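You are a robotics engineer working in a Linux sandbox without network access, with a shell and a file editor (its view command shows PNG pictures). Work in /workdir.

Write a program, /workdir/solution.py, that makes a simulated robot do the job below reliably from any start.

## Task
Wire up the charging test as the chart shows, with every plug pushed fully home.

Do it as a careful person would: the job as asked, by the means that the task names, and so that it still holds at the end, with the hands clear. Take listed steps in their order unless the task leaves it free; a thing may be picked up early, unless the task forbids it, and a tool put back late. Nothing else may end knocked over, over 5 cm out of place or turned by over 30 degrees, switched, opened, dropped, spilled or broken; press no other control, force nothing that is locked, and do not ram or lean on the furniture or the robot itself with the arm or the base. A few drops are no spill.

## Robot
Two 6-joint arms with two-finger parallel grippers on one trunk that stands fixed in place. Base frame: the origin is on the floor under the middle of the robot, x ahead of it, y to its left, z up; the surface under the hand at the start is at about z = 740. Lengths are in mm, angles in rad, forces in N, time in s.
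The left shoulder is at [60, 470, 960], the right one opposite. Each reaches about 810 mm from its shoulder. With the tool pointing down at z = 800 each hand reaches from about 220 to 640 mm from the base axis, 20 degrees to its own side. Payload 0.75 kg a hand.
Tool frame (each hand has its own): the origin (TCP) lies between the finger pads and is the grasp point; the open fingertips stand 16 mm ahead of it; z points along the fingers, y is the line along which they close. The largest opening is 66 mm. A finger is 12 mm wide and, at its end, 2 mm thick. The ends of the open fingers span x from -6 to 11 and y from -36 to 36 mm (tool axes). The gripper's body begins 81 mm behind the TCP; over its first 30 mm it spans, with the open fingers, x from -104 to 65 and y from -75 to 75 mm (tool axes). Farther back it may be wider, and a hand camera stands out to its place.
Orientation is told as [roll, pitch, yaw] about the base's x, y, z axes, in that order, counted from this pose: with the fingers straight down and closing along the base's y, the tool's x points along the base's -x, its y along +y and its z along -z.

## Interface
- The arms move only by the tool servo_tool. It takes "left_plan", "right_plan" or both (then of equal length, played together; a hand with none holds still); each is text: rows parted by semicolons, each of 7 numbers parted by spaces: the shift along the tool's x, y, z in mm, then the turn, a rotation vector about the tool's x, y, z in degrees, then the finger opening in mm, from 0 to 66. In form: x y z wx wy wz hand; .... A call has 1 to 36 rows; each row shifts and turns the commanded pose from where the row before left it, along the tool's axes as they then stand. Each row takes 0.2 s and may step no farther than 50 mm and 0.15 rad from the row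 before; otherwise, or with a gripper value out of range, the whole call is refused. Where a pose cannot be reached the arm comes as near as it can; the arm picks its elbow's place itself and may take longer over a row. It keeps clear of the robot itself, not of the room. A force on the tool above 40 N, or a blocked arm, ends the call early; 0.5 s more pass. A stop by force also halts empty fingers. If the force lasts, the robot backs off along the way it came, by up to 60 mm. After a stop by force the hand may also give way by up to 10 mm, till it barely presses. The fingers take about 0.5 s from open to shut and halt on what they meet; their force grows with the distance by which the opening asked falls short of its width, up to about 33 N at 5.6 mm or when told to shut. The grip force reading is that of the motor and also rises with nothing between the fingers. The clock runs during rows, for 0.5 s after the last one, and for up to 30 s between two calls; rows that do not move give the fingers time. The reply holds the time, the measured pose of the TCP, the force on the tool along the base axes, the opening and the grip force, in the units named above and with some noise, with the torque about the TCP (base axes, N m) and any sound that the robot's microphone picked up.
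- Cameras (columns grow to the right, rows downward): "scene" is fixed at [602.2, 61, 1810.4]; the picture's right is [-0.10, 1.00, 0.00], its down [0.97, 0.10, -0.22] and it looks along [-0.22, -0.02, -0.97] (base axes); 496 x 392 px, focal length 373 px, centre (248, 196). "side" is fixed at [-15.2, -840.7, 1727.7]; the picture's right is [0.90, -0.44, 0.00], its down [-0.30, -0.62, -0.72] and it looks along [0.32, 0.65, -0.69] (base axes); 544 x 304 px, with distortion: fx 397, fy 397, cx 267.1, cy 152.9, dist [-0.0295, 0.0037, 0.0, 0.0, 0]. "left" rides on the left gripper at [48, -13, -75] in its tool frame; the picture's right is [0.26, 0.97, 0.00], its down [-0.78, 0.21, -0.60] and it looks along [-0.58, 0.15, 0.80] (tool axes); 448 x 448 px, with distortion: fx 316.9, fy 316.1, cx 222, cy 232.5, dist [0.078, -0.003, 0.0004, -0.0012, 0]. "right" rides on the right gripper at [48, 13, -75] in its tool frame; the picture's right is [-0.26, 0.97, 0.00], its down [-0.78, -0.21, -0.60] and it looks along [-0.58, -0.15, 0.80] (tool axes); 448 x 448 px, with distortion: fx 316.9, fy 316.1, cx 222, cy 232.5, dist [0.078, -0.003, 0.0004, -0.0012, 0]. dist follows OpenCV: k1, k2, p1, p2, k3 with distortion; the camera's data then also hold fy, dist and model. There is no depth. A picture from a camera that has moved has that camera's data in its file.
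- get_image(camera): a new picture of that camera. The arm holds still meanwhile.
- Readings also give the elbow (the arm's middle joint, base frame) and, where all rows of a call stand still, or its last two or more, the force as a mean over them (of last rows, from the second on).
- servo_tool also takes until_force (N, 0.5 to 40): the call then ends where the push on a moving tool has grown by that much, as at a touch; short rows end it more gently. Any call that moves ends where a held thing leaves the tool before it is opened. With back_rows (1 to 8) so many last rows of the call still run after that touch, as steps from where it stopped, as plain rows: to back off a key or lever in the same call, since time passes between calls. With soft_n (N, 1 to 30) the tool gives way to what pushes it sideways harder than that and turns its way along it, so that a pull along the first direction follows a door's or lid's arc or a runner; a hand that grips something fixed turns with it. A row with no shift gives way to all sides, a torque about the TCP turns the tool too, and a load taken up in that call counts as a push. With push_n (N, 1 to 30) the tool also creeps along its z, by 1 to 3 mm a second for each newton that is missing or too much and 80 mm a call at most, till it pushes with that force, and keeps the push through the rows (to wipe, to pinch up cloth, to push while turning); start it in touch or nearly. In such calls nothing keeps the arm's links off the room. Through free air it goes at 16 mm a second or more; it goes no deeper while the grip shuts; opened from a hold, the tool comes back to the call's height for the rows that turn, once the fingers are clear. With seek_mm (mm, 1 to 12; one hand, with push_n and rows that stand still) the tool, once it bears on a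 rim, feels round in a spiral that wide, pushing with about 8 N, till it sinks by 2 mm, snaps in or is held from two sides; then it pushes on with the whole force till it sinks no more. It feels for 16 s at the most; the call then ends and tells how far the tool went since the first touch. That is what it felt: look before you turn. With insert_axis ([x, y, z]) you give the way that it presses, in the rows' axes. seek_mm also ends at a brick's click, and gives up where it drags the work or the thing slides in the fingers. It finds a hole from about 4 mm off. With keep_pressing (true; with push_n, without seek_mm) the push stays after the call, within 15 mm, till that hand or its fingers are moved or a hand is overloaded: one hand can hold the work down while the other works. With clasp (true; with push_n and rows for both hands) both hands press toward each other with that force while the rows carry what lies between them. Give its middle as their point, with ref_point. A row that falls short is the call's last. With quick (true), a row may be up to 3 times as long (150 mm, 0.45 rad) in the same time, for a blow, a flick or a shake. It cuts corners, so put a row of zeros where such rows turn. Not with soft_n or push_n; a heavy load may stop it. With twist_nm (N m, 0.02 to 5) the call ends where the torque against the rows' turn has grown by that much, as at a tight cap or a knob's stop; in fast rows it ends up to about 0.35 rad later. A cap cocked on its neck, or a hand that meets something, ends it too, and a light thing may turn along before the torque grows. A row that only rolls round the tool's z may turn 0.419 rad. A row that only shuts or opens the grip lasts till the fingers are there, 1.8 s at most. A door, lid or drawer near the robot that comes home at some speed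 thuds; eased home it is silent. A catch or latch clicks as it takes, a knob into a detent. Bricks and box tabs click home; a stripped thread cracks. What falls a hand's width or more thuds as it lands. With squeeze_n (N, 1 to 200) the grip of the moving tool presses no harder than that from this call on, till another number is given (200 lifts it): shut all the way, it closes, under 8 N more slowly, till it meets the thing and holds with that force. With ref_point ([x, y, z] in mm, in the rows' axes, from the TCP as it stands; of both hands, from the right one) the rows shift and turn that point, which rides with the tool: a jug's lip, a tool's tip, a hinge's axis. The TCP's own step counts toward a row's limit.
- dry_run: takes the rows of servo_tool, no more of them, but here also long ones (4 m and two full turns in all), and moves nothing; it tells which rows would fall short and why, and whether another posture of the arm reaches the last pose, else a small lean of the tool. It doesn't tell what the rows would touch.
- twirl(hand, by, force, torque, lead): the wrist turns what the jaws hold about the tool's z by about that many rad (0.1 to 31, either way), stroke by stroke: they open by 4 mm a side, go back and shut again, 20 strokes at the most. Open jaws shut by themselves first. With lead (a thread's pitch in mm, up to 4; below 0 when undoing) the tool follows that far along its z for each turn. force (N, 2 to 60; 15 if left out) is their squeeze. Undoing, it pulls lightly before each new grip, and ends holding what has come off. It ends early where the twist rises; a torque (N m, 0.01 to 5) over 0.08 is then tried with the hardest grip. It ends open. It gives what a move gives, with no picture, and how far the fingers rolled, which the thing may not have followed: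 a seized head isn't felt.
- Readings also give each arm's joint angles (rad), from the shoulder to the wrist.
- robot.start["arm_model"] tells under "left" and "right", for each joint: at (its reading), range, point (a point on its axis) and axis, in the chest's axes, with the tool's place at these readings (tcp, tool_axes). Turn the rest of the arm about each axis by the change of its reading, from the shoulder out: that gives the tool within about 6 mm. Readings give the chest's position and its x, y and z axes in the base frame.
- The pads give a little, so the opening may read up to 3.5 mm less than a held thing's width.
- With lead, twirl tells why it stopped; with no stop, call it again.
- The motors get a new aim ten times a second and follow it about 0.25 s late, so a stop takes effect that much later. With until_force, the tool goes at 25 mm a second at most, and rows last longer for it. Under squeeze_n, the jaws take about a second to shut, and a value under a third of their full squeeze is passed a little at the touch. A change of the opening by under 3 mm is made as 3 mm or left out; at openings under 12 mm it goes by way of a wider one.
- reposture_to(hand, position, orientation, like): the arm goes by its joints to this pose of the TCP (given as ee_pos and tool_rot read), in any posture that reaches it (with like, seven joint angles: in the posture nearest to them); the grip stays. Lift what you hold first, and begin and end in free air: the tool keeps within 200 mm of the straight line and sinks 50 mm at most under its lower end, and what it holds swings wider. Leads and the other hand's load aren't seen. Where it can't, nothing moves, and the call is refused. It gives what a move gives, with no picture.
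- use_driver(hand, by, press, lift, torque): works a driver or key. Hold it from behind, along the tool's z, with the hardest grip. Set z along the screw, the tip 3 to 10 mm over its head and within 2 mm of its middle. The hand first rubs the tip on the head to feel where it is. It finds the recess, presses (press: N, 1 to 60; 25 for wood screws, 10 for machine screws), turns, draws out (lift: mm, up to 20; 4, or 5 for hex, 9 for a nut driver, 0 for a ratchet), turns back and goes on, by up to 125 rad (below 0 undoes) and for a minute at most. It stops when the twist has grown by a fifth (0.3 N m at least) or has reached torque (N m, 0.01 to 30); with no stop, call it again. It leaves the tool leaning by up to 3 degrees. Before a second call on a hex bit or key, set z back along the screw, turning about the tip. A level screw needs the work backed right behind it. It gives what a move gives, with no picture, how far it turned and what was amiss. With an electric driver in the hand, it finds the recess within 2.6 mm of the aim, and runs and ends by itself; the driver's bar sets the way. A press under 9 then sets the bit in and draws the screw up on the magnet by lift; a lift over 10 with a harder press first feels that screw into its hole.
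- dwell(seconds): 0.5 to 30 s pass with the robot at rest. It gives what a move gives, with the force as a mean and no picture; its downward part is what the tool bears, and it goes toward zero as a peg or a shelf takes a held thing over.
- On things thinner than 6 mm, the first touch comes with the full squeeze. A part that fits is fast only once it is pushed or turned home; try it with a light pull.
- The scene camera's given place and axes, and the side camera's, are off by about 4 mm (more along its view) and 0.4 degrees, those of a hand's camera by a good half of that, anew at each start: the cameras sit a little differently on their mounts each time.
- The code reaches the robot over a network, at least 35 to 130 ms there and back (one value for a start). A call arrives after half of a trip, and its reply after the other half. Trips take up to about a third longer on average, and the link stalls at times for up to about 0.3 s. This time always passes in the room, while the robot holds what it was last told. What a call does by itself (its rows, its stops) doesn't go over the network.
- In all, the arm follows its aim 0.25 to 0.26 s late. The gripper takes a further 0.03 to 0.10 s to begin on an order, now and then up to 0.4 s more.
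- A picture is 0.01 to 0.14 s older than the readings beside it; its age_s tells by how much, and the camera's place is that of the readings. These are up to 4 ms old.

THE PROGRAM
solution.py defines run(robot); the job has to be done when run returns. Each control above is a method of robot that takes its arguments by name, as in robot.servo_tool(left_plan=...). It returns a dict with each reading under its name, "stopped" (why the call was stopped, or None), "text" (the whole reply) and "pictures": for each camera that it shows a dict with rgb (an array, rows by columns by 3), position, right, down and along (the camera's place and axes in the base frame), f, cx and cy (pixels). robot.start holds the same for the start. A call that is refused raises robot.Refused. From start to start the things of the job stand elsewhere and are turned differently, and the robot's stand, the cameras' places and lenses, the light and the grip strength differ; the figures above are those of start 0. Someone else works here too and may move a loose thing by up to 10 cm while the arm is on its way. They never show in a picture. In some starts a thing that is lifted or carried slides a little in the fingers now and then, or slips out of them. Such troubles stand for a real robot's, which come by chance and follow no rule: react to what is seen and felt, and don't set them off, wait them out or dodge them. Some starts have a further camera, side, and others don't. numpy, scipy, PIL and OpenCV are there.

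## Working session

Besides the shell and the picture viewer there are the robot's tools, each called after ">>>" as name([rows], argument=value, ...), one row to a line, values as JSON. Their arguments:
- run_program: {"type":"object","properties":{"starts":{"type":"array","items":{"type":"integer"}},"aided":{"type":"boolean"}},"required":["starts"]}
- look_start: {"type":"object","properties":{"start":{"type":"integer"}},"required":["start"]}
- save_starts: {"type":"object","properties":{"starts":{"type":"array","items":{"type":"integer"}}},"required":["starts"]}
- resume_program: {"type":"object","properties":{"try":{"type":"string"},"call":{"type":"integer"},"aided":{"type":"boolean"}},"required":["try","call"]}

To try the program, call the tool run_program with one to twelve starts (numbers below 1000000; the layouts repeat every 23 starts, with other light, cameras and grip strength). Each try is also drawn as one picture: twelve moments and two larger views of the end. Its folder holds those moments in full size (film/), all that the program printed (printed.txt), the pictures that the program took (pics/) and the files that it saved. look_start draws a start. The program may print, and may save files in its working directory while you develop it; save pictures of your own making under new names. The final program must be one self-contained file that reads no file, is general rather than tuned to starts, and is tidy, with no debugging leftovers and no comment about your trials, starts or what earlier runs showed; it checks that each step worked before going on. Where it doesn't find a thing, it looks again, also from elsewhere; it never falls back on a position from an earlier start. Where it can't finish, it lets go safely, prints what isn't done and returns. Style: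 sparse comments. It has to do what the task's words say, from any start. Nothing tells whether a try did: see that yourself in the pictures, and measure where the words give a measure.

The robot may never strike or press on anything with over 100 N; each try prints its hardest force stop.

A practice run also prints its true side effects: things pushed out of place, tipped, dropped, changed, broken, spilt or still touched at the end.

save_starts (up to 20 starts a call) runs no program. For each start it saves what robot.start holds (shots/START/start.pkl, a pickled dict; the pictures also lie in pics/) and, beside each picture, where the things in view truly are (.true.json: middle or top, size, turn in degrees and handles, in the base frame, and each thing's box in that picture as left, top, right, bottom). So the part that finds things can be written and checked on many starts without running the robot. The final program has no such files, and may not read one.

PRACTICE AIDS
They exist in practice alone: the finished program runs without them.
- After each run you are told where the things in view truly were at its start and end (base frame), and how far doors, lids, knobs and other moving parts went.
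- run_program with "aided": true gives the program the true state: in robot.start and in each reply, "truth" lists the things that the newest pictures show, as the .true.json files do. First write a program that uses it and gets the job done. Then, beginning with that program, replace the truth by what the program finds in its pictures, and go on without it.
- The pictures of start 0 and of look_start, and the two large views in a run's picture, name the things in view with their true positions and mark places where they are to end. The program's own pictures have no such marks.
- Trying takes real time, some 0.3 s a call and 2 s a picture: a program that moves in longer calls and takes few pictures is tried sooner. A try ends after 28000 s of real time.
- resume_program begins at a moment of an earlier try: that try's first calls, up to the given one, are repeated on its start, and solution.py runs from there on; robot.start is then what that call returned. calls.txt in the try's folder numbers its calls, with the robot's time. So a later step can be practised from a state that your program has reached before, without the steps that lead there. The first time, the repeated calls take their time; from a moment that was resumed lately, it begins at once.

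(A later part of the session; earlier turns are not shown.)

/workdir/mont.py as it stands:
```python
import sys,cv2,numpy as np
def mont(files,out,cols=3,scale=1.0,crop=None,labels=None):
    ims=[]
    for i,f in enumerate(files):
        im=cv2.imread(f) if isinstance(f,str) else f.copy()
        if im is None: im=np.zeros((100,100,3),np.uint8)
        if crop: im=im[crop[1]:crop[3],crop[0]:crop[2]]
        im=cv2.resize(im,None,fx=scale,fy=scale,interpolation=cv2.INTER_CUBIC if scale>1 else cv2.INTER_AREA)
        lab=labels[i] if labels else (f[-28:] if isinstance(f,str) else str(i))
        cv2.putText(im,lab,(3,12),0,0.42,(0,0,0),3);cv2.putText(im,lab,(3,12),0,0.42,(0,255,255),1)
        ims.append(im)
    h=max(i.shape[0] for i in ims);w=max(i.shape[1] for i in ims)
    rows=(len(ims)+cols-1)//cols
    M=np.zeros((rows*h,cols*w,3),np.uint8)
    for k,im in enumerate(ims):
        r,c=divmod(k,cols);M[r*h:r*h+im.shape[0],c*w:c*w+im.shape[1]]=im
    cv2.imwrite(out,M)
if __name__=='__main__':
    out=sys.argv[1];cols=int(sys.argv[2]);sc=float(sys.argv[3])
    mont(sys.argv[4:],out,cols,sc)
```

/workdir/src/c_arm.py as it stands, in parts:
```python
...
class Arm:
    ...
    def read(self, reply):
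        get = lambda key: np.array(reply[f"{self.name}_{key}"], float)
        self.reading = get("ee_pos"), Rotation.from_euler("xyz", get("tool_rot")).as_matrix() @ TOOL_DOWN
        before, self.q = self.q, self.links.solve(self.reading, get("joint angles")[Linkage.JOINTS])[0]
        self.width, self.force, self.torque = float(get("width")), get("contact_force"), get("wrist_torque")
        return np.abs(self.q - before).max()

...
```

```bash
cd /workdir; d=$(ls -d runs/* | tail -1); cut -c1-330 $d/say.txt; python3 mont.py v/a.png 5 0.45 $d/s_*.jpg
```

```text
[0] left [ 48.63 -13.25 -71.39] 0.9861111111111112
[0] right [ 47.36  10.02 -73.73] 1.0[ WARN:0@0.007] global loadsave.cpp:275 findDecoder imread_('runs/006_start0/s_*.jpg'): can't open/read file: check file path/integrity
```

View /workdir/v/a.png

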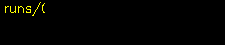

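```bash
cd /workdir; ls; cat mk.sh; cat src/a_base.py
```

```text
cal1.py
cal2.py
cal3.py
cal4.py
dim.pkl
e1.py
e2.py
e3.py
fits.pkl
lib0.py
mk.sh
mont.py
pics
runs
shots
solution.py
src
st.py
start0
t1.py
t2.py
tools.py
v
vis0.py
#!/bin/bash
cd /workdir; cat $(for f in "$@"; do echo src/$f*.py; done) src/dbg.py > solution.py; python3 -c "import solution"
"""Wires up the charging test with two soft arms, guided by the hand cameras.

Lengths are in mm. Poses are (position, rotation matrix) in the bench frame: the origin lies on the
bench top under the front faces of the devices, x points into the sockets, y to the left, z up.
"""
import itertools
import math

import cv2
import numpy as np
from scipy.spatial.transform import Rotation

HANDS = ("left", "right")
EX, EY, EZ = np.eye(3)
TOOL_DOWN = np.diag([-1.0, 1.0, -1.0])


class Trouble(Exception):
    """A step did not work and may be tried again."""


# ---------------------------------------------------------------- geometry

def rod(v):
    return cv2.Rodrigues(np.array(v, float))[0]


def unrod(R):
    return Rotation.from_matrix(R).as_rotvec()


def norm(v):
    return np.linalg.norm(v, axis=-1)


def unit(v):
    return v / np.maximum(norm(v), 1e-9)[..., None]


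def wrap(a):
    return (a + math.pi) % (2 * math.pi) - math.pi


def turn(yaw):
    return rod(EZ * yaw)


def heading(R):
    return math.atan2(R[1, 0], R[0, 0])


def nearest_rotation(M):
    u, _, v = np.linalg.svd(np.array(M, float))
    return u @ v


def chain(a, b):
    return a[0] + a[1] @ b[0], a[1] @ b[1]


def inverse(a):
    return -a[1].T @ a[0], a[1].T


def shifted(a, d):
    return a[0] + d, a[1]


def nudged(a, d):
    return a[0] + d[:3], rod(d[3:]) @ a[1]


def gap(a, b):
    """The shift and turn that take pose b to pose a."""
    return np.r_[a[0] - b[0], unrod(a[1] @ b[1].T)]


def lean(tilt, yaw=0.0):
    """Tool orientation with the fingers leaning forward by tilt degrees."""
    return turn(yaw) @ rod(-EY * math.radians(tilt)) @ TOOL_DOWN


def spread(mm, deg):
    return np.r_[np.broadcast_to(mm, 3), np.radians(np.broadcast_to(deg, 3))]


def pairs(*v):
    return np.array(v, float).reshape(-1, 2)


def oval(a, b, ra, rb, n=12, first=0, last=360):
    t = np.radians(np.linspace(first, last, n, endpoint=abs(last - first) < 360))
    return np.c_[a + ra * np.cos(t), b + rb * np.sin(t)]


def oblong(a, b, ra, rb):
    return pairs(a - ra, b - rb, a + ra, b - rb, a + ra, b + rb, a - ra, b + rb)


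# ---------------------------------------------------------------- the equipment

SOCKET_Z = 36.0
PHONES = {"red": 255.0, "green": 163.0, "yellow": -318.0}
# name: plug that fits, y, number of the phone (0 for the screwed-down boxes)
SOCKETS = {
    "HUB 1": ("wide", 80.0, 0), "HUB 2": ("wide", 40.0, 0), "HUB 3": ("wide", 0.05, 0),
    "HUB IN": ("round", -39.9, 0), "SUPPLY OUT": ("round", -119.85, 0),
    "METER IN": ("narrow", -197.8, 0), "METER OUT": ("wide", -237.85, 0),
    "RED phone": ("narrow", 255.0, 1), "GREEN phone": ("narrow", 163.0, 2), "YELLOW phone": ("narrow", -318.0, 3),
}
CHART = [("HUB 1", "GREEN phone"), ("HUB 2", "RED phone"), ("HUB 3", "METER IN"),
         ("METER OUT", "YELLOW phone"), ("SUPPLY OUT", "HUB IN")]
# kind: half sizes of the body, its edge radius, length of the metal nose
PLUGS = {"wide": (np.array([15.0, 8.5, 4.5]), 1.6, 9.0),
         "narrow": (np.array([13.5, 6.5, 4.0]), 1.6, 7.0),
         "round": (np.array([15.0, 5.5, 5.5]), 1.6, 10.0)}
# depth, y, half width, height
BOXES = [(84, 20, 82, 50), (120, -120, 37, 60), (84, -218, 42, 50)] + [(155, y, 38, 41) for y in PHONES.values()]
SOLIDS = np.array([[[1.0, y - w, -1], [d, y + w, h - 0.8]] for d, y, w, h in BOXES])
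# silhouette of a finger in the tool frame; y counts from its gripping face
FINGER = np.array([[14.77, 15.97, -16.5], [8.24, 2.06, 15.67], [8.24, -0.03, 15.67],
                   [-1.44, -0.15, 15.42], [-13.55, 3.25, -17.96]])
PINCH = np.array([3.4, 0.0, 15.55])

DARK = -np.ones(3) / 3
HUE = {"red": np.array([1, -0.5, -0.5]), "green": np.array([-0.6, 1, -0.4]),
       "yellow": np.array([0.6, 0.4, -1]), "blue": np.array([-0.8, -0.2, 1])}
# advance and outlines of the printed characters, 141 units high
GLYPHS = {
    "1": (114, [pairs(13, 0, 108, 0, 108, 21, 76, 21, 76, 141, 49, 141, 14, 118, 14, 96, 48, 117, 48, 21, 13, 21)]),
    "2": (114, [pairs(7, 0, 106, 0, 106, 23, 40, 23, 49, 35, 90, 71, 103, 96, 100, 123, 82, 140, 56, 143, 27, 136,
                      8, 103, 37, 101, 43, 116, 57, 121, 71, 116, 75, 102, 69, 87, 23, 43, 7, 20)]),
    "3": (114, [pairs(5, 38, 20, 8, 56, -2, 93, 8, 107, 39, 98, 61, 73, 72, 95, 84, 103, 106, 90, 133, 56, 143,
                      22, 133, 7, 104, 35, 102, 41, 116, 55, 121, 70, 116, 74, 102, 68, 88, 41, 83, 41, 60,
                      71, 55, 78, 41, 72, 25, 56, 20, 41, 26, 33, 41)]),
    "I": (57, [pairs(14, 0, 43, 0, 43, 141, 14, 141)]),
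    "N": (148, [pairs(14, 0, 40, 0, 39, 107, 100, 0, 134, 0, 134, 141, 108, 141, 109, 33, 47, 141, 14, 141)]),
    "O": (159, [oval(80, 70.5, 72.5, 74, 14), oval(80, 70.5, 42, 50.5)[::-1]]),
    "U": (148, [np.r_[oval(74, 54, 62, 57, 7, 180, 360), pairs(135, 141, 106, 141),
                      oval(74, 54, 32, 33, 5, 360, 180), pairs(42, 141, 12, 141)]]),
    "T": (125, [pairs(48, 0, 77, 0, 77, 118, 123, 118, 123, 141, 2, 141, 2, 118, 48, 118)]),
}


def word(text, middle, base, height, width):
    at, out = -sum(GLYPHS[c][0] for c in text) / 2, []
    for c in text:
        out += [(g + [at, 0]) * [width / 141, height / 141] + [middle, base] for g in GLYPHS[c][1]]
        at += GLYPHS[c][0]
    return out


class Landmarks:
    """Points along the printed and coloured edges of the devices, with the colour step across each."""

    def __init__(self):
        self.rows = []
        light = np.array([0.7, 0.3, 0])
        mouths = {"wide": (6.75, 2.94), "narrow": (4.59, 1.6)}
        for kind, y, part in SOCKETS.values():
            z = SOCKET_Z - (0.2 if part else 0)
            mouth = oval(-y, z, 3.37, 3.37) if kind == "round" else oblong(-y, z, *mouths[kind])
            self.front([mouth], DARK, part, x=0.25 if part else 0, weight=2)
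        for name in ("1", "2", "3", "IN"):
            y = SOCKETS["HUB " + name][1]
            self.front(word(name, -y - 0.21, 12.4, 11.62, 11.8), DARK)
            self.top(word(name, -y - 0.3, 6.64, 15.41, 15.61), 50, DARK)
        self.front(word("OUT", 119.7, 12.7, 11.04, 10.92), DARK)
        self.top(word("OUT", 119.83, 8.91, 11.08, 10.83), 60.05, DARK)
        self.top([oblong(119.83, 58.65, 25.28, 15.63)], 60.05, -DARK)
        self.top([oblong(217.81, 41.74, 28.39, 11.34)], 50.05, -DARK)
        self.front(word("IN", 197.78, 12.3, 11.79, 11.79) + word("OUT", 237.73, 12.67, 11.07, 10.9), light)
        self.top(word("IN", 197.77, 6.13, 16.27, 15.78) + word("OUT", 237.85, 8.58, 11.66, 10.87), 50.05, light)
        self.front([pairs(179, 0, 204, 0), pairs(232, 0, 257, 0)], HUE["blue"], weight=0.5)
        for part, (colour, y) in enumerate(PHONES.items(), 1):
            self.front([pairs(-y - 36, 0, -y + 36, 0)], DARK, x=2.92, weight=0.5)
            self.front([pairs(-y - 26, 29.62, -y + 26, 29.62)], HUE[colour], part, x=0.25, weight=0.5)
            self.top([oblong(-y, 73.71, 30.72, 64.85)], 42.88, -HUE[colour], part, weight=0.5)
            self.top([oblong(-y, 44.32, 22.23, 13.5)], 43.1, -DARK, part)
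        rows = np.array(self.rows)
        self.point, self.tangent, self.facing, self.step = np.split(rows[:, :12], 4, axis=1)
        self.part, self.weight = rows[:, 12].astype(int), rows[:, 13]

    def front(self, shapes, step, part=0, x=0.0, weight=1.0):
        for g in shapes:
            self.add(np.c_[np.full(len(g), x), -g[:, 0], g[:, 1]], [*-EX, *step, part, weight])

    def top(self, shapes, z, step, part=0, weight=1.0):
        for g in shapes:
            self.add(np.c_[g[:, 1], -g[:, 0], np.full(len(g), z)], [*EZ, *step, part, weight])

    def add(self, corners, tail):
        for a, b in zip(corners, corners[1:] if len(corners) == 2 else np.roll(corners, -1, 0)):
            length = norm(b - a)
            count = int(min(max(2, round(length / 1.6) - 1), length ** 0.62 + 1))
            for u in np.linspace(1 / length, 1 - 1 / length, count) if length > 2.6 else [0.5]:
                self.rows.append([*(a + u * (b - a)), *((b - a) / length), *tail])

    def placed(self, phones):
        """Points and tangents with each phone shifted and turned in its cradle."""
        point, tangent = self.point.copy(), self.tangent.copy()
        for part, (y, (dx, dy, yaw)) in enumerate(zip(PHONES.values(), phones), 1):
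            i, R = self.part == part, turn(yaw)
            point[i] = (point[i] - EY * y) @ R.T + [dx, y + dy, 0]
            tangent[i] = tangent[i] @ R.T
        return point, tangent


MARKS = Landmarks()
```

```bash
cd /workdir; cat src/b_view.py
```

```text
# ---------------------------------------------------------------- pictures

class View:
    """One picture with the pose of its camera (axes: right, down, along)."""

    def __init__(self, picture):
        self.rgb = np.ascontiguousarray(picture["rgb"])
        self.soft = cv2.GaussianBlur(self.rgb.astype(np.float32), (0, 0), 0.7)
        self.focal = np.array([picture["f"], picture.get("fy", picture["f"])])
        self.centre = np.array([picture["cx"], picture["cy"]]) - 0.5
        self.dist = np.array(picture.get("dist", np.zeros(5)), float)
        axes = np.array([picture["right"], picture["down"], picture["along"]]).T
        self.pose = self.given = np.array(picture["position"], float), nearest_rotation(axes)
        self.size = np.array(self.rgb.shape[1::-1])
        self.free = np.ones(self.rgb.shape[:2], np.uint8)

    def pixels(self, local):
        depth = np.maximum(local[..., 2], 1e-3)
        x, y = local[..., 0] / depth, local[..., 1] / depth
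        k1, k2, p1, p2 = self.dist[:4]
        r = np.minimum(x * x + y * y, 2.5)
        k = 1 + k1 * r + k2 * r * r
        bent = [x * k + 2 * p1 * x * y + p2 * (r + 2 * x * x), y * k + p1 * (r + 2 * y * y) + 2 * p2 * x * y]
        return np.clip(np.stack(bent, -1) * self.focal + self.centre, -1e4, 1e4)

    def project(self, points):
        return self.pixels((points - self.pose[0]) @ self.pose[1])

    def slopes(self, points):
        """Pixels per mm that each point moves: points by picture axes by space axes."""
        here = self.project(points)
        return np.stack([(self.project(points + 0.05 * a) - here) / 0.05 for a in np.eye(3)], -1)

    def shows(self, uv):
        ok = (uv > 3).all(-1) & (uv < self.size - 4).all(-1)
        i = np.where(ok[..., None], uv, 0).round().astype(int)
        return ok & (self.free[i[..., 1], i[..., 0]] > 0)

    def sample(self, uv, image):
        uv = uv.astype(np.float32)
        return cv2.remap(image, uv[..., 0], uv[..., 1], cv2.INTER_LINEAR, borderMode=cv2.BORDER_REPLICATE)

    def edges(self, points, tangents):
        uv = self.project(points)
        return uv, unit(self.project(points + 0.2 * tangents) - uv)[:, ::-1] * [1, -1]

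    def cover(self, points, margin):
        """Marks the part of the picture behind a convex solid as unusable."""
        hull = cv2.convexHull(self.project(points).round().astype(np.int32))
        cv2.fillConvexPoly(self.free, hull, 0)
        cv2.polylines(self.free, [hull], True, 0, 2 * margin + 1)

    def seek(self, uv, normals, steps, reach, image=None):
        """Offset along each normal to the best matching edge, and a weight from that edge's contrast."""
        along = np.arange(-reach - 1, reach + 1.01, 0.5)
        grid = uv[:, None] + normals[:, None] * along[None, :, None]
        side = (normals[:, ::-1] * [1, -1])[:, None]
        values = sum(self.sample(grid + side * a, self.soft if image is None else image) for a in (-0.8, 0, 0.8)) / 3
        rise = np.einsum("nkc,nc->nk", values[:, 2:] - values[:, :-2], steps)
        rise /= 25 + values.max((1, 2))[:, None]
        along, mid = along[2:-2], rise[:, 1:-1]
        peak = (mid >= rise[:, 2:]) & (mid > rise[:, :-2])
        score = np.where(peak, np.minimum(mid, 0.12 + 0.2 * mid) * np.exp(-0.5 * (along / (0.7 * reach + 0.5)) ** 2), -1)
        i, row = score.argmax(1), np.arange(len(uv))
        a, b, c = rise[row, i], rise[row, i + 1], rise[row, i + 2]
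        offset = along[i] + 0.25 * np.clip((a - c) / np.minimum(a - 2 * b + c, -1e-6), -1, 1)
        return offset, np.where(score.max(1) > 0, np.clip((b - 0.02) / 0.06, 0, 1), 0)

    def gradients(self, image=None):
        image = cv2.GaussianBlur(self.soft if image is None else image, (0, 0), 1.0)
        level = 8 * (cv2.dilate(image.max(2), np.ones((7, 7))) + 25)[..., None]
        gx, gy = cv2.Sobel(image, -1, 1, 0) / level, cv2.Sobel(image, -1, 0, 1) / level
        gain = self.free / (0.03 + np.sqrt((gx * gx + gy * gy).max(2)))
        return cv2.GaussianBlur(np.concatenate([gx, gy], 2) * gain[..., None], (0, 0), 0.8)

    def slide(self, uv, normals, steps, reach, rolls=(0,), zooms=(1,), image=None):
        """The edge points after the shift, roll and zoom that match the picture best."""
        pad, middle, stride = reach + 60, uv.mean(0), 2 if reach > 12 else 1
        field = np.pad(self.gradients(image), ((pad, pad), (pad, pad), (0, 0)))
        some = np.linspace(0, len(uv) - 1, min(len(uv), 300)).astype(int)
        weights = np.c_[normals[:, :1] * steps, normals[:, 1:] * steps][some].astype(np.float32)
        best = (-np.inf, uv)
        for roll, zoom in itertools.product(rolls, zooms):
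            moved = (uv - middle) @ turn(roll)[:2, :2].T * zoom + middle
            cells = np.clip(moved[some].round().astype(int), -50, self.size + 50) + pad
            total = sum(field[y - reach:y + reach + 1:stride, x - reach:x + reach + 1:stride] @ w
                        for (x, y), w in zip(cells, weights))
            at = np.unravel_index(total.argmax(), total.shape)
            if total[at] > best[0]:
                best = total[at], moved + np.array(at[::-1]) * stride - reach
        return best[1]


def hidden(points, eye, solids=SOLIDS):
    ray = eye - points
    ray = np.where(np.abs(ray) < 1e-6, 1e-6, ray)[:, None]
    a, b = (solids[None, :, 0] - points[:, None]) / ray, (solids[None, :, 1] - points[:, None]) / ray
    enter, leave = np.minimum(a, b).max(2), np.maximum(a, b).min(2)
    return ((enter < leave) & (enter > 0) & (enter < 1)).any(1)


def robust(weights, errors, reach):
    return weights / (1 + (errors / (0.25 * reach)) ** 2) ** 1.5


def fit_pose(view, outline, pose, doubt, reaches, image=None, noise=0.7):
    """Moves a rigid thing till its outline lies on the picture's edges.

    outline(pose) gives points, tangents and colour steps; doubt is the covariance of the given pose.
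    Returns the pose, its covariance and the share of the outline that was found.
    """
    first, prior = pose, np.linalg.inv(doubt)
    for reach in reaches:
        points, tangents, steps = outline(pose)
        uv, normals = view.edges(points, tangents)
        ok = view.shows(uv)
        if ok.sum() < 6:
            return first, doubt, 0.0
        offset, weight = view.seek(uv[ok], normals[ok], steps[ok], reach, image)
        pull = np.einsum("nk,nkj->nj", normals[ok], view.slopes(points[ok]))
        J, error = np.c_[pull, np.cross(points[ok] - pose[0], pull)], offset
        for _ in range(4):
            w = robust(weight, error, reach + 1) / noise ** 2
            H = J.T @ (J * w[:, None]) + prior
            d = np.linalg.solve(H, J.T @ (w * offset) - prior @ gap(pose, first))
            error = offset - J @ d
        pose = nudged(pose, d)
    return pose, np.linalg.inv(H), float(((np.abs(error) < 1.0) & (weight > 0.2)).mean())


def finger_outline(width):
    points, tangents = [], []
    for side in (1, -1):
        corners = (FINGER + EY * width / 2) * [1, side, 1]
        for a, b, count in ((0, 1, 14), (2, 3, 8), (3, 4, 14)):
            points += [corners[a] + u * (corners[b] - corners[a]) for u in np.linspace(0.15, 0.85, count)]
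            tangents += [unit(corners[b] - corners[a]) * side] * count
    return np.array(points), np.array(tangents)


def finger_solids(width):
    whole = np.r_[FINGER[1:4], [[19.5, 26, -40], [-22, 5.5, -42], [-22, 26, -42], [22, 5, -40]]]
    return [(whole + EY * width / 2) * [1, side, 1] for side in (1, -1)]


def find_mount(view, mount, width):
    """The hand camera's pose in the tool frame, from where it sees the fingers."""
    points, tangents = finger_outline(width)
    steps = np.tile(DARK, (len(points), 1))
    view.pose = mount
    uv, normals = view.edges(points, tangents)
    goal = view.slide(uv, normals, steps, 40, zooms=np.arange(0.88, 1.13, 0.015))
    shift = np.zeros(3)
    for _ in range(3):
        error = goal - view.project(points + shift)
        shift += np.linalg.lstsq(view.slopes(points + shift).reshape(-1, 3), error.ravel(), rcond=None)[0]
    pose, _, share = fit_pose(view, lambda p: ((points - PINCH) @ p[1].T + p[0], tangents @ p[1].T, steps),
                              (PINCH + shift, np.eye(3)), np.diag(spread(3, 0.25) ** 2), (5, 3, 2, 2))
    return chain(shifted(inverse(pose), PINCH), mount), share
```

```bash
cd /workdir; cat src/c_arm.py; cat src/dbg.py; cat src/x1.py
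```

```text
# ---------------------------------------------------------------- the robot

class Linkage:
    """Kinematics of one arm in the base frame."""
    JOINTS = [0, 1, 3, 4, 5, 6]

    def __init__(self, model, chest):
        self.rest, self.limits = np.array(model["at"])[self.JOINTS], np.array(model["range"])[self.JOINTS]
        self.points = np.array(model["point"])[self.JOINTS] @ chest[1].T + chest[0]
        self.axes = unit(np.array(model["axis"])[self.JOINTS] @ chest[1].T)
        self.tool = chain(chest, (np.array(model["tcp"]), nearest_rotation(model["tool_axes"]).T))

    def unfold(self, q):
        p, R, points, axes = np.zeros(3), np.eye(3), [], []
        for point, axis, angle in zip(self.points, self.axes, q - self.rest):
            points.append(p + R @ point)
            axes.append(R @ axis)
            R = R @ rod(axis * angle)
            p = points[-1] - R @ point
        return chain((p, R), self.tool), np.array(points), np.array(axes)

    def forward(self, q):
        return self.unfold(q)[0]

    def jacobian(self, q):
        pose, points, axes = self.unfold(q)
        return pose, np.r_[np.cross(axes, pose[0] - points).T, axes.T]

    def solve(self, pose, q):
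        """Joint angles near q that reach the pose, and by how many mm they miss it."""
        scale = np.repeat([1.0, 200.0], 3)
        for _ in range(60):
            here, J = self.jacobian(q)
            error, J = np.r_[pose[0] - here[0], cv2.Rodrigues(pose[1] @ here[1].T)[0].ravel()] * scale, J * scale[:, None]
            if np.abs(error).max() < 0.01:
                break
            d = np.linalg.solve(J.T @ J + 9 * np.eye(6), J.T @ error)
            q = np.clip(q + d * min(1, 0.3 / np.abs(d).max()), *self.limits.T)
        return q, np.abs(error).max()


class Arm:
    """Moves one arm along true poses, leading each joint by its friction."""
    PLAY = np.array([5.0, 13.0, 7.0, 3.0, 5.0, 7.0]) / 1000
    STIFFNESS = np.array([60.0, 80.0, 150.0, 18.0, 35.0, 5.0])

    def __init__(self, cell, name, start):
        self.cell, self.name, self.side = cell, name, 1 if name == "left" else -1
        chest = np.array(start["chest position"]), nearest_rotation(start["chest axes"]).T
        self.links = Linkage(start["arm_model"][name], chest)
        self.q = self.links.rest
        self.read(start)
        self.aim, self.opening = self.q, self.width
        self.lead = np.array([-self.PLAY, self.PLAY])
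        self.mount = chain(inverse(self.reading), View(start["pictures"][name]).given)

    def read(self, reply):
        get = lambda key: np.array(reply[f"{self.name}_{key}"], float)
        self.reading = get("ee_pos"), Rotation.from_euler("xyz", get("tool_rot")).as_matrix() @ TOOL_DOWN
        before, self.q = self.q, self.links.solve(self.reading, get("joint angles")[Linkage.JOINTS])[0]
        self.width, self.force, self.torque = float(get("width")), get("contact_force"), get("wrist_torque")
        return np.abs(self.q - before).max()

    def pose(self, q=None):
        return self.cell.belief.tool(self, self.q if q is None else q)

    def joints(self, pose, q=None):
        return self.cell.belief.joints(self, pose, self.q if q is None else q)

    def line(self, poses, step):
        """Joint angles along straight lines through the poses."""
        here, q, path = self.pose(), self.q, []
        for pose in poses:
            d = gap(pose, here)
            count = max(1, math.ceil(max(norm(d[:3]) / step, norm(d[3:]) / 0.11)))
            for i in range(1, count + 1):
                q = self.joints(nudged(here, d * i / count), q)[0]
                path.append(q)
            here = pose
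        return path

    def move(self, *poses, step=35.0, opening=None, rest=0, push=None, learn=True, **options):
        """Follows the poses; push is a force in N that the tool is to exert at the end."""
        start, path = self.q, self.line(poses, step)
        last, lead, way, aims = start, self.aim - start, np.zeros(6), []
        for q in path:
            moving = np.abs(q - last) > 0.0004
            way = np.where(moving, np.sign(q - last), way)
            lead = np.where(way > 0, self.lead[1], np.where(way < 0, self.lead[0], np.clip(lead, *self.lead)))
            last = np.where(moving, q, last)
            aims.append(q + lead)
        if push is not None:
            lever = self.links.jacobian(last)[1][:3].T / 1000
            aims[-1] = aims[-1] + lever @ (self.cell.belief.bench()[1] @ push) / self.STIFFNESS
        reply = self.send(aims, opening, rest, **options)
        if learn and push is None and not reply["stopped"]:
            self.learn(way, self.q - start)
        return reply

    def learn(self, way, travel):
        """Notes how far each joint's aim has to lead it in either direction."""
        for j in np.flatnonzero(way):
            edge = int(way[j] > 0)
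            change = self.aim[j] - self.q[j] - self.lead[edge, j]
            far = abs(travel[j]) > 0.03
            self.lead[edge, j] += 0.6 * change
            self.lead[1 - edge, j] += (0.5 if far else 0.2) * change
        middle, play = self.lead.mean(0), np.diff(self.lead, axis=0)[0] / 2
        play = np.clip(play, 0.3 * self.PLAY, 2 * self.PLAY)
        self.lead = np.array([middle - play, middle + play])

    def send(self, aims, opening=None, rest=0, **options):
        """Plays joint aims as rows of tool steps."""
        self.opening = self.opening if opening is None else opening
        here, rows = self.links.forward(self.aim), []
        for aim in aims:
            goal = self.links.forward(aim)
            d = gap(goal, here)
            count = max(1, math.ceil(max(norm(d[:3]) / 48, norm(d[3:]) / 0.14)))
            for i in range(count):
                R = nudged(here, d * i / count)[1]
                rows.append([*(R.T @ d[:3] / count), *np.degrees(R.T @ d[3:] / count), self.opening])
            here, self.aim = goal, aim
        rows += [[0] * 6 + [self.opening]] * rest
        for i in range(0, len(rows), 36):
            plan = "; ".join(" ".join(f"{v:.3f}" for v in row) for row in rows[i:i + 36])
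            reply = self.cell.call("servo_tool", **{self.name + "_plan": plan}, **options)
            if reply["stopped"]:
                self.aim = self.q + self.lead.mean(0)
                break
        return reply

    def grip(self, opening, rest=1, **options):
        return self.send([], opening, rest, **options)

    def settle(self, pose, point=PINCH, within=0.5, tries=5, axes=(1, 1, 1)):
        """Corrects the pose till the given point of the tool is close to its place."""
        for _ in range(tries + 1):
            here = self.pose()
            miss = norm((pose[0] + pose[1] @ point - here[0] - here[1] @ point) * axes)
            if (miss < within and norm(gap(pose, here)[3:]) < 0.025) or _ == tries:
                return miss
            self.move(pose)


class Belief:
    """Kalman filter for the bench, the phones, the joint offsets and the cameras."""
    ROW, PHONE, SCENE = slice(0, 4), slice(4, 13), slice(13, 19)
    OFFSET = {"left": slice(19, 25), "right": slice(37, 43)}
    MOUNT = {"left": slice(25, 31), "right": slice(43, 49)}
    FLEX = {"left": slice(31, 37), "right": slice(49, 55)}
    FLEXING = spread(0.45, 0.2)

    def __init__(self):
        arm = np.r_[np.radians([1.2, 0.8, 0.8, 3, 2, 3]), spread(0.3, 0.25), self.FLEXING]
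        self.x = np.zeros(55)
        self.doubt = np.diag(np.r_[15, 15, 5, 0.04, np.tile([1.5, 1, 0.01], 3), spread(5, 0.5), arm, arm] ** 2)

    def bench(self, x=None):
        x = self.x if x is None else x
        return x[:3], turn(x[3])

    def phones(self):
        return self.x[self.PHONE].reshape(3, 3)

    def socket(self, name):
        _, y, part = SOCKETS[name]
        dx, dy, yaw = self.phones()[part - 1] if part else np.zeros(3)
        return np.array([dx, y + dy, SOCKET_Z - (0.2 if part else 0)]), turn(yaw)

    def tool(self, arm, q, x=None):
        x = self.x if x is None else x
        pose = nudged(arm.links.forward(q + x[self.OFFSET[arm.name]]), x[self.FLEX[arm.name]])
        return chain(inverse(self.bench(x)), pose)

    def joints(self, arm, pose, near):
        offset = self.x[self.OFFSET[arm.name]]
        q, miss = arm.links.solve(nudged(chain(self.bench(), pose), -self.x[self.FLEX[arm.name]]), near + offset)
        return q - offset, miss

    def mount(self, arm, x=None):
        return nudged(arm.mount, (self.x if x is None else x)[self.MOUNT[arm.name]])

    def camera(self, view, arm, x):
        if arm is None:
            return chain(inverse(self.bench(x)), nudged(view.given, x[self.SCENE]))
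        return chain(self.tool(arm, arm.q, x), self.mount(arm, x))

    def travelled(self, arm, angle):
        """What a picture told about the arm's flex fades as the arm moves on."""
        i, keep = self.FLEX[arm.name], math.exp(-angle / 0.15)
        self.x[i] *= keep
        self.doubt[i] *= keep
        self.doubt[:, i] *= keep
        self.doubt[i, i] += np.diag(self.FLEXING ** 2) * (1 - keep ** 2)

    def loosen(self, part, sigma):
        i = 1 + 3 * part + np.arange(3)
        self.doubt[i, i] += np.square(sigma)

    def motion(self, view, arm):
        """How the camera's pose follows the state."""
        view.pose = self.camera(view, arm, self.x)
        own = [self.SCENE] if arm is None else [s[arm.name] for s in (self.OFFSET, self.MOUNT, self.FLEX)]
        J = np.zeros((6, len(self.x)))
        for i in np.r_[tuple([self.ROW] + own)]:
            J[:, i] = gap(self.camera(view, arm, self.x + np.eye(len(self.x))[i] * 1e-4), view.pose) / 1e-4
        return J

    def slopes(self, view, motion, points, parts):
        """How the pixels of landmarks follow the state: points by picture axes by state."""
        pull = view.slopes(points)
        J = np.concatenate([-pull, np.cross(pull, (points - view.pose[0])[:, None])], 2) @ motion
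        for part, y in enumerate(PHONES.values(), 1):
            i, j = parts == part, 1 + 3 * part
            swing = np.cross(EZ, points[i] - EY * y - [*self.phones()[part - 1, :2], 0])
            J[i, :, j:j + 2] = pull[i, :, :2]
            J[i, :, j + 2] = np.einsum("nkj,nj->nk", pull[i], swing)
        return J

    def visible(self, view):
        points, tangents = MARKS.placed(self.phones())
        uv, normals = view.edges(points, tangents)
        ray = view.pose[0] - points
        ok = view.shows(uv) & ((unit(ray) * MARKS.facing).sum(1) > 0.12) & (-ray @ view.pose[1][:, 2] > 20)
        size = view.focal[0] / norm(ray)
        ok &= (size > 0.75) | (MARKS.part > 0) | (MARKS.weight < 1) | (MARKS.step.sum(1) > 0)
        solids = SOLIDS.copy()
        solids[3:, :, 0] += self.phones()[:, :1]
        i = np.flatnonzero(ok)
        i = i[~hidden(points[i], view.pose[0], solids)]
        return i, points[i], uv[i], normals[i]

    def absorb(self, view, arm, search=False):
        """Fits the landmarks to a picture; returns the share of them that was found."""
        first, prior = self.x.copy(), np.linalg.inv(self.doubt)
        motion = self.motion(view, arm)

        def update(J, error, weight):
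            H = J.T @ (J * weight[:, None]) + prior
            return H, np.linalg.solve(H, J.T @ (weight * error) - prior @ (self.x - first))

        i, points, uv, normals = self.visible(view)
        if len(i) < 20:
            return 0.0
        J = self.slopes(view, motion, points, MARKS.part[i])
        blur = np.sqrt(np.median(np.einsum("nkj,nkj->nk", J @ self.doubt, J).max(1)))
        if blur > 3 or search:
            wide = blur > 8
            goal = view.slide(uv, normals, MARKS.step[i], int(min(3 * blur + 8, 70)),
                              np.radians([-7.5, -5, -2.5, 0, 2.5, 5, 7.5] if wide else [0]),
                              (0.92, 0.96, 1, 1.04, 1.08) if wide else (1,))
            self.x = self.x + update(J.reshape(2 * len(i), -1), (goal - uv).ravel(), np.full(2 * len(i), 1 / len(i)))[1]
        share = 0.0
        for reach in (7, 5, 4, 3, 2, 2, 1.5) if blur > 3 else (4, 3, 2, 1.5):
            motion = self.motion(view, arm)
            i, points, uv, normals = self.visible(view)
            if len(i) < 20:
                share = 0.0
                break
            offset, weight = view.seek(uv, normals, MARKS.step[i], reach)
            J = np.einsum("nk,nkj->nj", normals, self.slopes(view, motion, points, MARKS.part[i]))
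            error, trust = offset, MARKS.weight[i] * weight * min(3, 250 / len(i))
            for _ in range(3):
                H, d = update(J, error * 0 + offset, robust(trust, error, reach))
                error = offset - J @ d
            self.x = self.x + d
            share = float(((np.abs(error) < 0.8) & (weight > 0.2)).mean())
        log("absorb", arm and arm.name, "n", len(i), "blur %.1f share %.2f" % (blur, share))  #D
        if share > 0.45:
            self.doubt = np.linalg.inv(H)
        else:
            self.x = first
        view.pose = self.camera(view, arm, self.x)
        view.marks = i  #D
        return share


class Cell:
    """The robot with what is known about its surroundings."""

    def __init__(self, robot):
        self.robot, self.belief, self.clicks = robot, Belief(), 0
        self.arms = {name: Arm(self, name, robot.start) for name in HANDS}

    def call(self, tool, **arguments):
        reply = getattr(self.robot, tool)(**arguments)
        if "left_ee_pos" in reply:
            for arm in self.arms.values():
                self.belief.travelled(arm, arm.read(reply))
        self.clicks += "click" in reply["text"]
        record(self, tool, arguments, reply)  #D
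        return reply

    def picture(self, camera):
        return View(self.call("get_image", camera=camera)["pictures"][camera])

    def frame(self, arm, view):
        """Gives a hand's picture its pose and hides the fingers."""
        view.pose = self.belief.mount(arm)
        for solid in finger_solids(arm.width):
            view.cover(solid, 4)
        view.pose = self.belief.camera(view, arm, self.belief.x)
        return view


import pickle, time, os
np.set_printoptions(linewidth=220, suppress=True, precision=2)
REC = []
def log(*a):
    with open('say.txt', 'a') as f: print('[%d]' % len(REC), *a, file=f)
def record(cell, tool, arguments, reply):
    r = dict(reply); r['tool'] = tool; r['args'] = arguments; r['x'] = cell.belief.x.copy()
    r['aim'] = {h: (a.aim.copy(), a.q.copy(), a.lead.copy()) for h, a in cell.arms.items()}
    REC.append(r)
    odd = [l for l in reply['text'].split('\n') if not l.startswith(('left', 'right', 'chest', 'clock', 'taken'))]
    if odd or reply['stopped']: log('REPLY', reply['stopped'], odd)
def snap(view, name, points=None, scale=2):
    im = cv2.resize(view.rgb[..., ::-1], None, fx=scale, fy=scale, interpolation=cv2.INTER_CUBIC)
    for k, P in enumerate(points or []):
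        if len(P):
            for u in view.project(np.array(P)): cv2.circle(im, tuple(int(v) for v in ((u + .5) * scale - .5) * 16), 12, [(255, 0, 255), (0, 255, 0), (255, 255, 0), (0, 0, 255)][k % 4], -1, cv2.LINE_AA, 4)
    cv2.imwrite('s_%04d_%s.jpg' % (len(REC), name), im[::-1, ::-1], [1, 88])
_run = run
def run(robot):
    try: _run(robot)
    finally:
        if not getattr(robot, 'fake', False): pickle.dump([robot.start] + REC, open('log.pkl', 'wb'))


def true_row(robot):
    ph=[t for t in robot.start['truth'] if 'phone' in t['name']][0]['centre']
    return np.array([round((ph[0]-11)/50)*50+11-74,[ph[1]-k for k in (163,255,-318) if abs((ph[1]-k+25)%50-25)<2][0],740,0])
def boot(robot):
    cell=Cell(robot);B=cell.belief;B.x[:4]=true_row(robot);B.doubt[:4,:4]=np.diag([.5,.5,.5,.001])**2
    B.doubt[10,10]=100;B.x[10]=-13
    for h,arm in cell.arms.items():
        arm.mount,share=find_mount(View(robot.start['pictures'][h]),arm.mount,arm.width);log(h,arm.mount[0],share)
    for h,arm in cell.arms.items():
        for p,t,y in (([-200,100,180],10,0),([-130,150,90],35,-.3),([-100,230,70],40,.2)):
            arm.move((np.array(p)*[1,arm.side,1.],lean(t,y*arm.side)),rest=1)
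            v=cell.frame(arm,cell.picture(h));B.absorb(v,arm);log(np.degrees(B.x[B.OFFSET[h]]))
        arm.move((np.array([-200,330*arm.side,200.]),lean(10)))
    return cell
def true_plugs(cell,reply):
    out=[]
    for t in reply['truth']:
        if 'plug' in t['name']:
            k=t['name'].split()[0];R=turn(math.radians(t['yaw']+90));out.append((k,(np.array(t['centre'])-cell.belief.x[:3]-R[:,0]*PLUGS[k][2]/2,R)))
    return out
def run(robot):
    cell=boot(robot);B=cell.belief
    P=true_plugs(cell,robot.start)
    rng=np.random.default_rng(0);arm=cell.arms['left']
    T=(np.array([-60,80,70.]),lean(40));arm.move(T)
    for i in range(25):
        T=shifted(T,rng.normal(size=3)*(3 if i%3 else 8));o=[]
        for k in range(3): arm.move(T);o.append(gap(arm.pose(),T)*[1,1,1,57,57,57])
        log('step',*o,(arm.lead*1000).round().ravel())
    for h,idx,name in (('left',0,'HUB 1'),('left',1,'GREEN phone'),('right',8,'SUPPLY OUT')):
        arm=cell.arms[h];k,pl=P[idx];half=PLUGS[k][0]
        G=(np.array([-2,0,0.3])-lean(40)@PINCH,lean(40));pl=(np.r_[pl[0][:2],half[2]],pl[1]);T=chain(pl,G)
        arm.move(shifted(T,EZ*90),shifted(T,EZ*25),opening=2*half[1]+14,rest=1)
        v=cell.frame(arm,cell.picture(h));B.absorb(v,arm);snap(v,'above',[[pl[0]]])
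        arm.settle(shifted(T,EZ*6));arm.move(T,step=3);log('miss',arm.settle(T,tries=2),arm.force)
        v=cell.frame(arm,cell.picture(h));snap(v,'at',[[pl[0]]])
        arm.grip(0,3);log('w',arm.width,arm.force)
        v=cell.frame(arm,cell.picture(h));snap(v,'shut',[[pl[0]]])
        S=B.socket(name);Q=lambda d:chain(shifted(S,-EX*(d+half[0]+PLUGS[k][2])),G)
        arm.move(shifted(T,EZ*60),shifted(Q(30),EZ*25),rest=1)
        for d in (30,5):
            arm.settle(Q(d));v=cell.frame(arm,cell.picture(h));B.absorb(v,arm);snap(v,'pre',[MARKS.placed(B.phones())[0][v.marks]]);log('w',arm.width)
        if k=='wide':
            arm.settle(Q(5))
            for d in range(3,-30,-3):
                r=arm.move(Q(d),learn=False);log(d,gap(arm.pose(),Q(0))*[1,1,1,57,57,57],arm.force,arm.width)
            snap(cell.picture(h),'in');arm.move(Q(-8),learn=False)
        else:
            arm.move(shifted(T,EZ*60),shifted(T,EZ*3))
        arm.grip(2*half[1]+14,2);arm.move(shifted(arm.pose(),EZ*80));v=cell.frame(arm,cell.picture(h));snap(v,'after')
        r=cell.call('get_image',camera='scene');P=true_plugs(cell,r);log([t for t in r['truth'] if 'plug' in t['name']][:2])
```

```bash
cd /workdir; python3 - <<'E'
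import re
s=open('src/c_arm.py').read()
s=s.replace("self.aim, self.opening = self.q, self.width","self.aim, self.opening = self.q, min(self.width, 66.0)")
s=s.replace("error * 0 + offset","offset")
open('src/c_arm.py','w').write(s)
E
./mk.sh a_ b_ c_ x1
```

```text
(no output)
```

>>> run_program(starts=[0], aided=true)

```text
start 0: the program ran to its end; ended at 164 s after 200 calls; force stops 0; side effects: none; picture: runs/007_start0/film.png
truly, at the start (base frame, mm): charging lead middle [366.0, 351.0, 742.0]; wide plug middle [466.0, 376.0, 744.0], turned -106.0 degrees; narrow plug middle [437.0, 277.0, 744.0], turned -106.0 degrees; charging lead middle [367.0, -25.0, 742.0]; wide plug middle [398.0, 66.0, 744.0], turned -56.0 degrees; narrow plug middle [477.0, -9.0, 744.0], turned -54.0 degrees; charging lead middle [376.0, -16.0, 743.0]; wide plug middle [466.0, 36.0, 744.0], turned -92.0 degrees; narrow plug middle [463.0, -69.0, 744.0], turned -88.0 degrees; charging lead middle [274.0, -347.0, 741.0]; wide plug middle [336.0, -265.0, 744.0], turned -68.0 degrees; narrow plug middle [376.0, -361.0, 744.0], turned -68.0 degrees; power lead middle [357.0, -157.0, 742.0]; round plug middle [457.0, -130.0, 745.0], turned -105.0 degrees; round plug middle [431.0, -230.0, 745.0], turned -105.0 degrees; cased phone middle [611.0, 163.0, 776.0], turned -90.0 degrees
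truly, at the end (base frame, mm): charging lead middle [365.0, 340.0, 742.0]; wide plug middle [466.0, 373.0, 744.0], turned -96.0 degrees; narrow plug middle [438.0, 273.0, 744.0], turned -102.0 degrees; charging lead middle [367.0, -25.0, 742.0]; wide plug middle [398.0, 66.0, 744.0], turned -56.0 degrees; narrow plug middle [477.0, -9.0, 744.0], turned -54.0 degrees; charging lead middle [376.0, -16.0, 743.0]; wide plug middle [466.0, 36.0, 744.0], turned -92.0 degrees; narrow plug middle [463.0, -69.0, 744.0], turned -88.0 degrees; charging lead middle [274.0, -347.0, 741.0]; wide plug middle [336.0, -265.0, 744.0], turned -68.0 degrees; narrow plug middle [376.0, -361.0, 744.0], turned -68.0 degrees; power lead middle [358.0, -153.0, 742.0]; round plug middle [456.0, -128.0, 745.0], turned -106.0 degrees; round plug middle [432.0, -230.0, 745.0], turned -112.0 degrees; cased phone middle [611.0, 255.0, 776.0], turned -90.0 degrees
```

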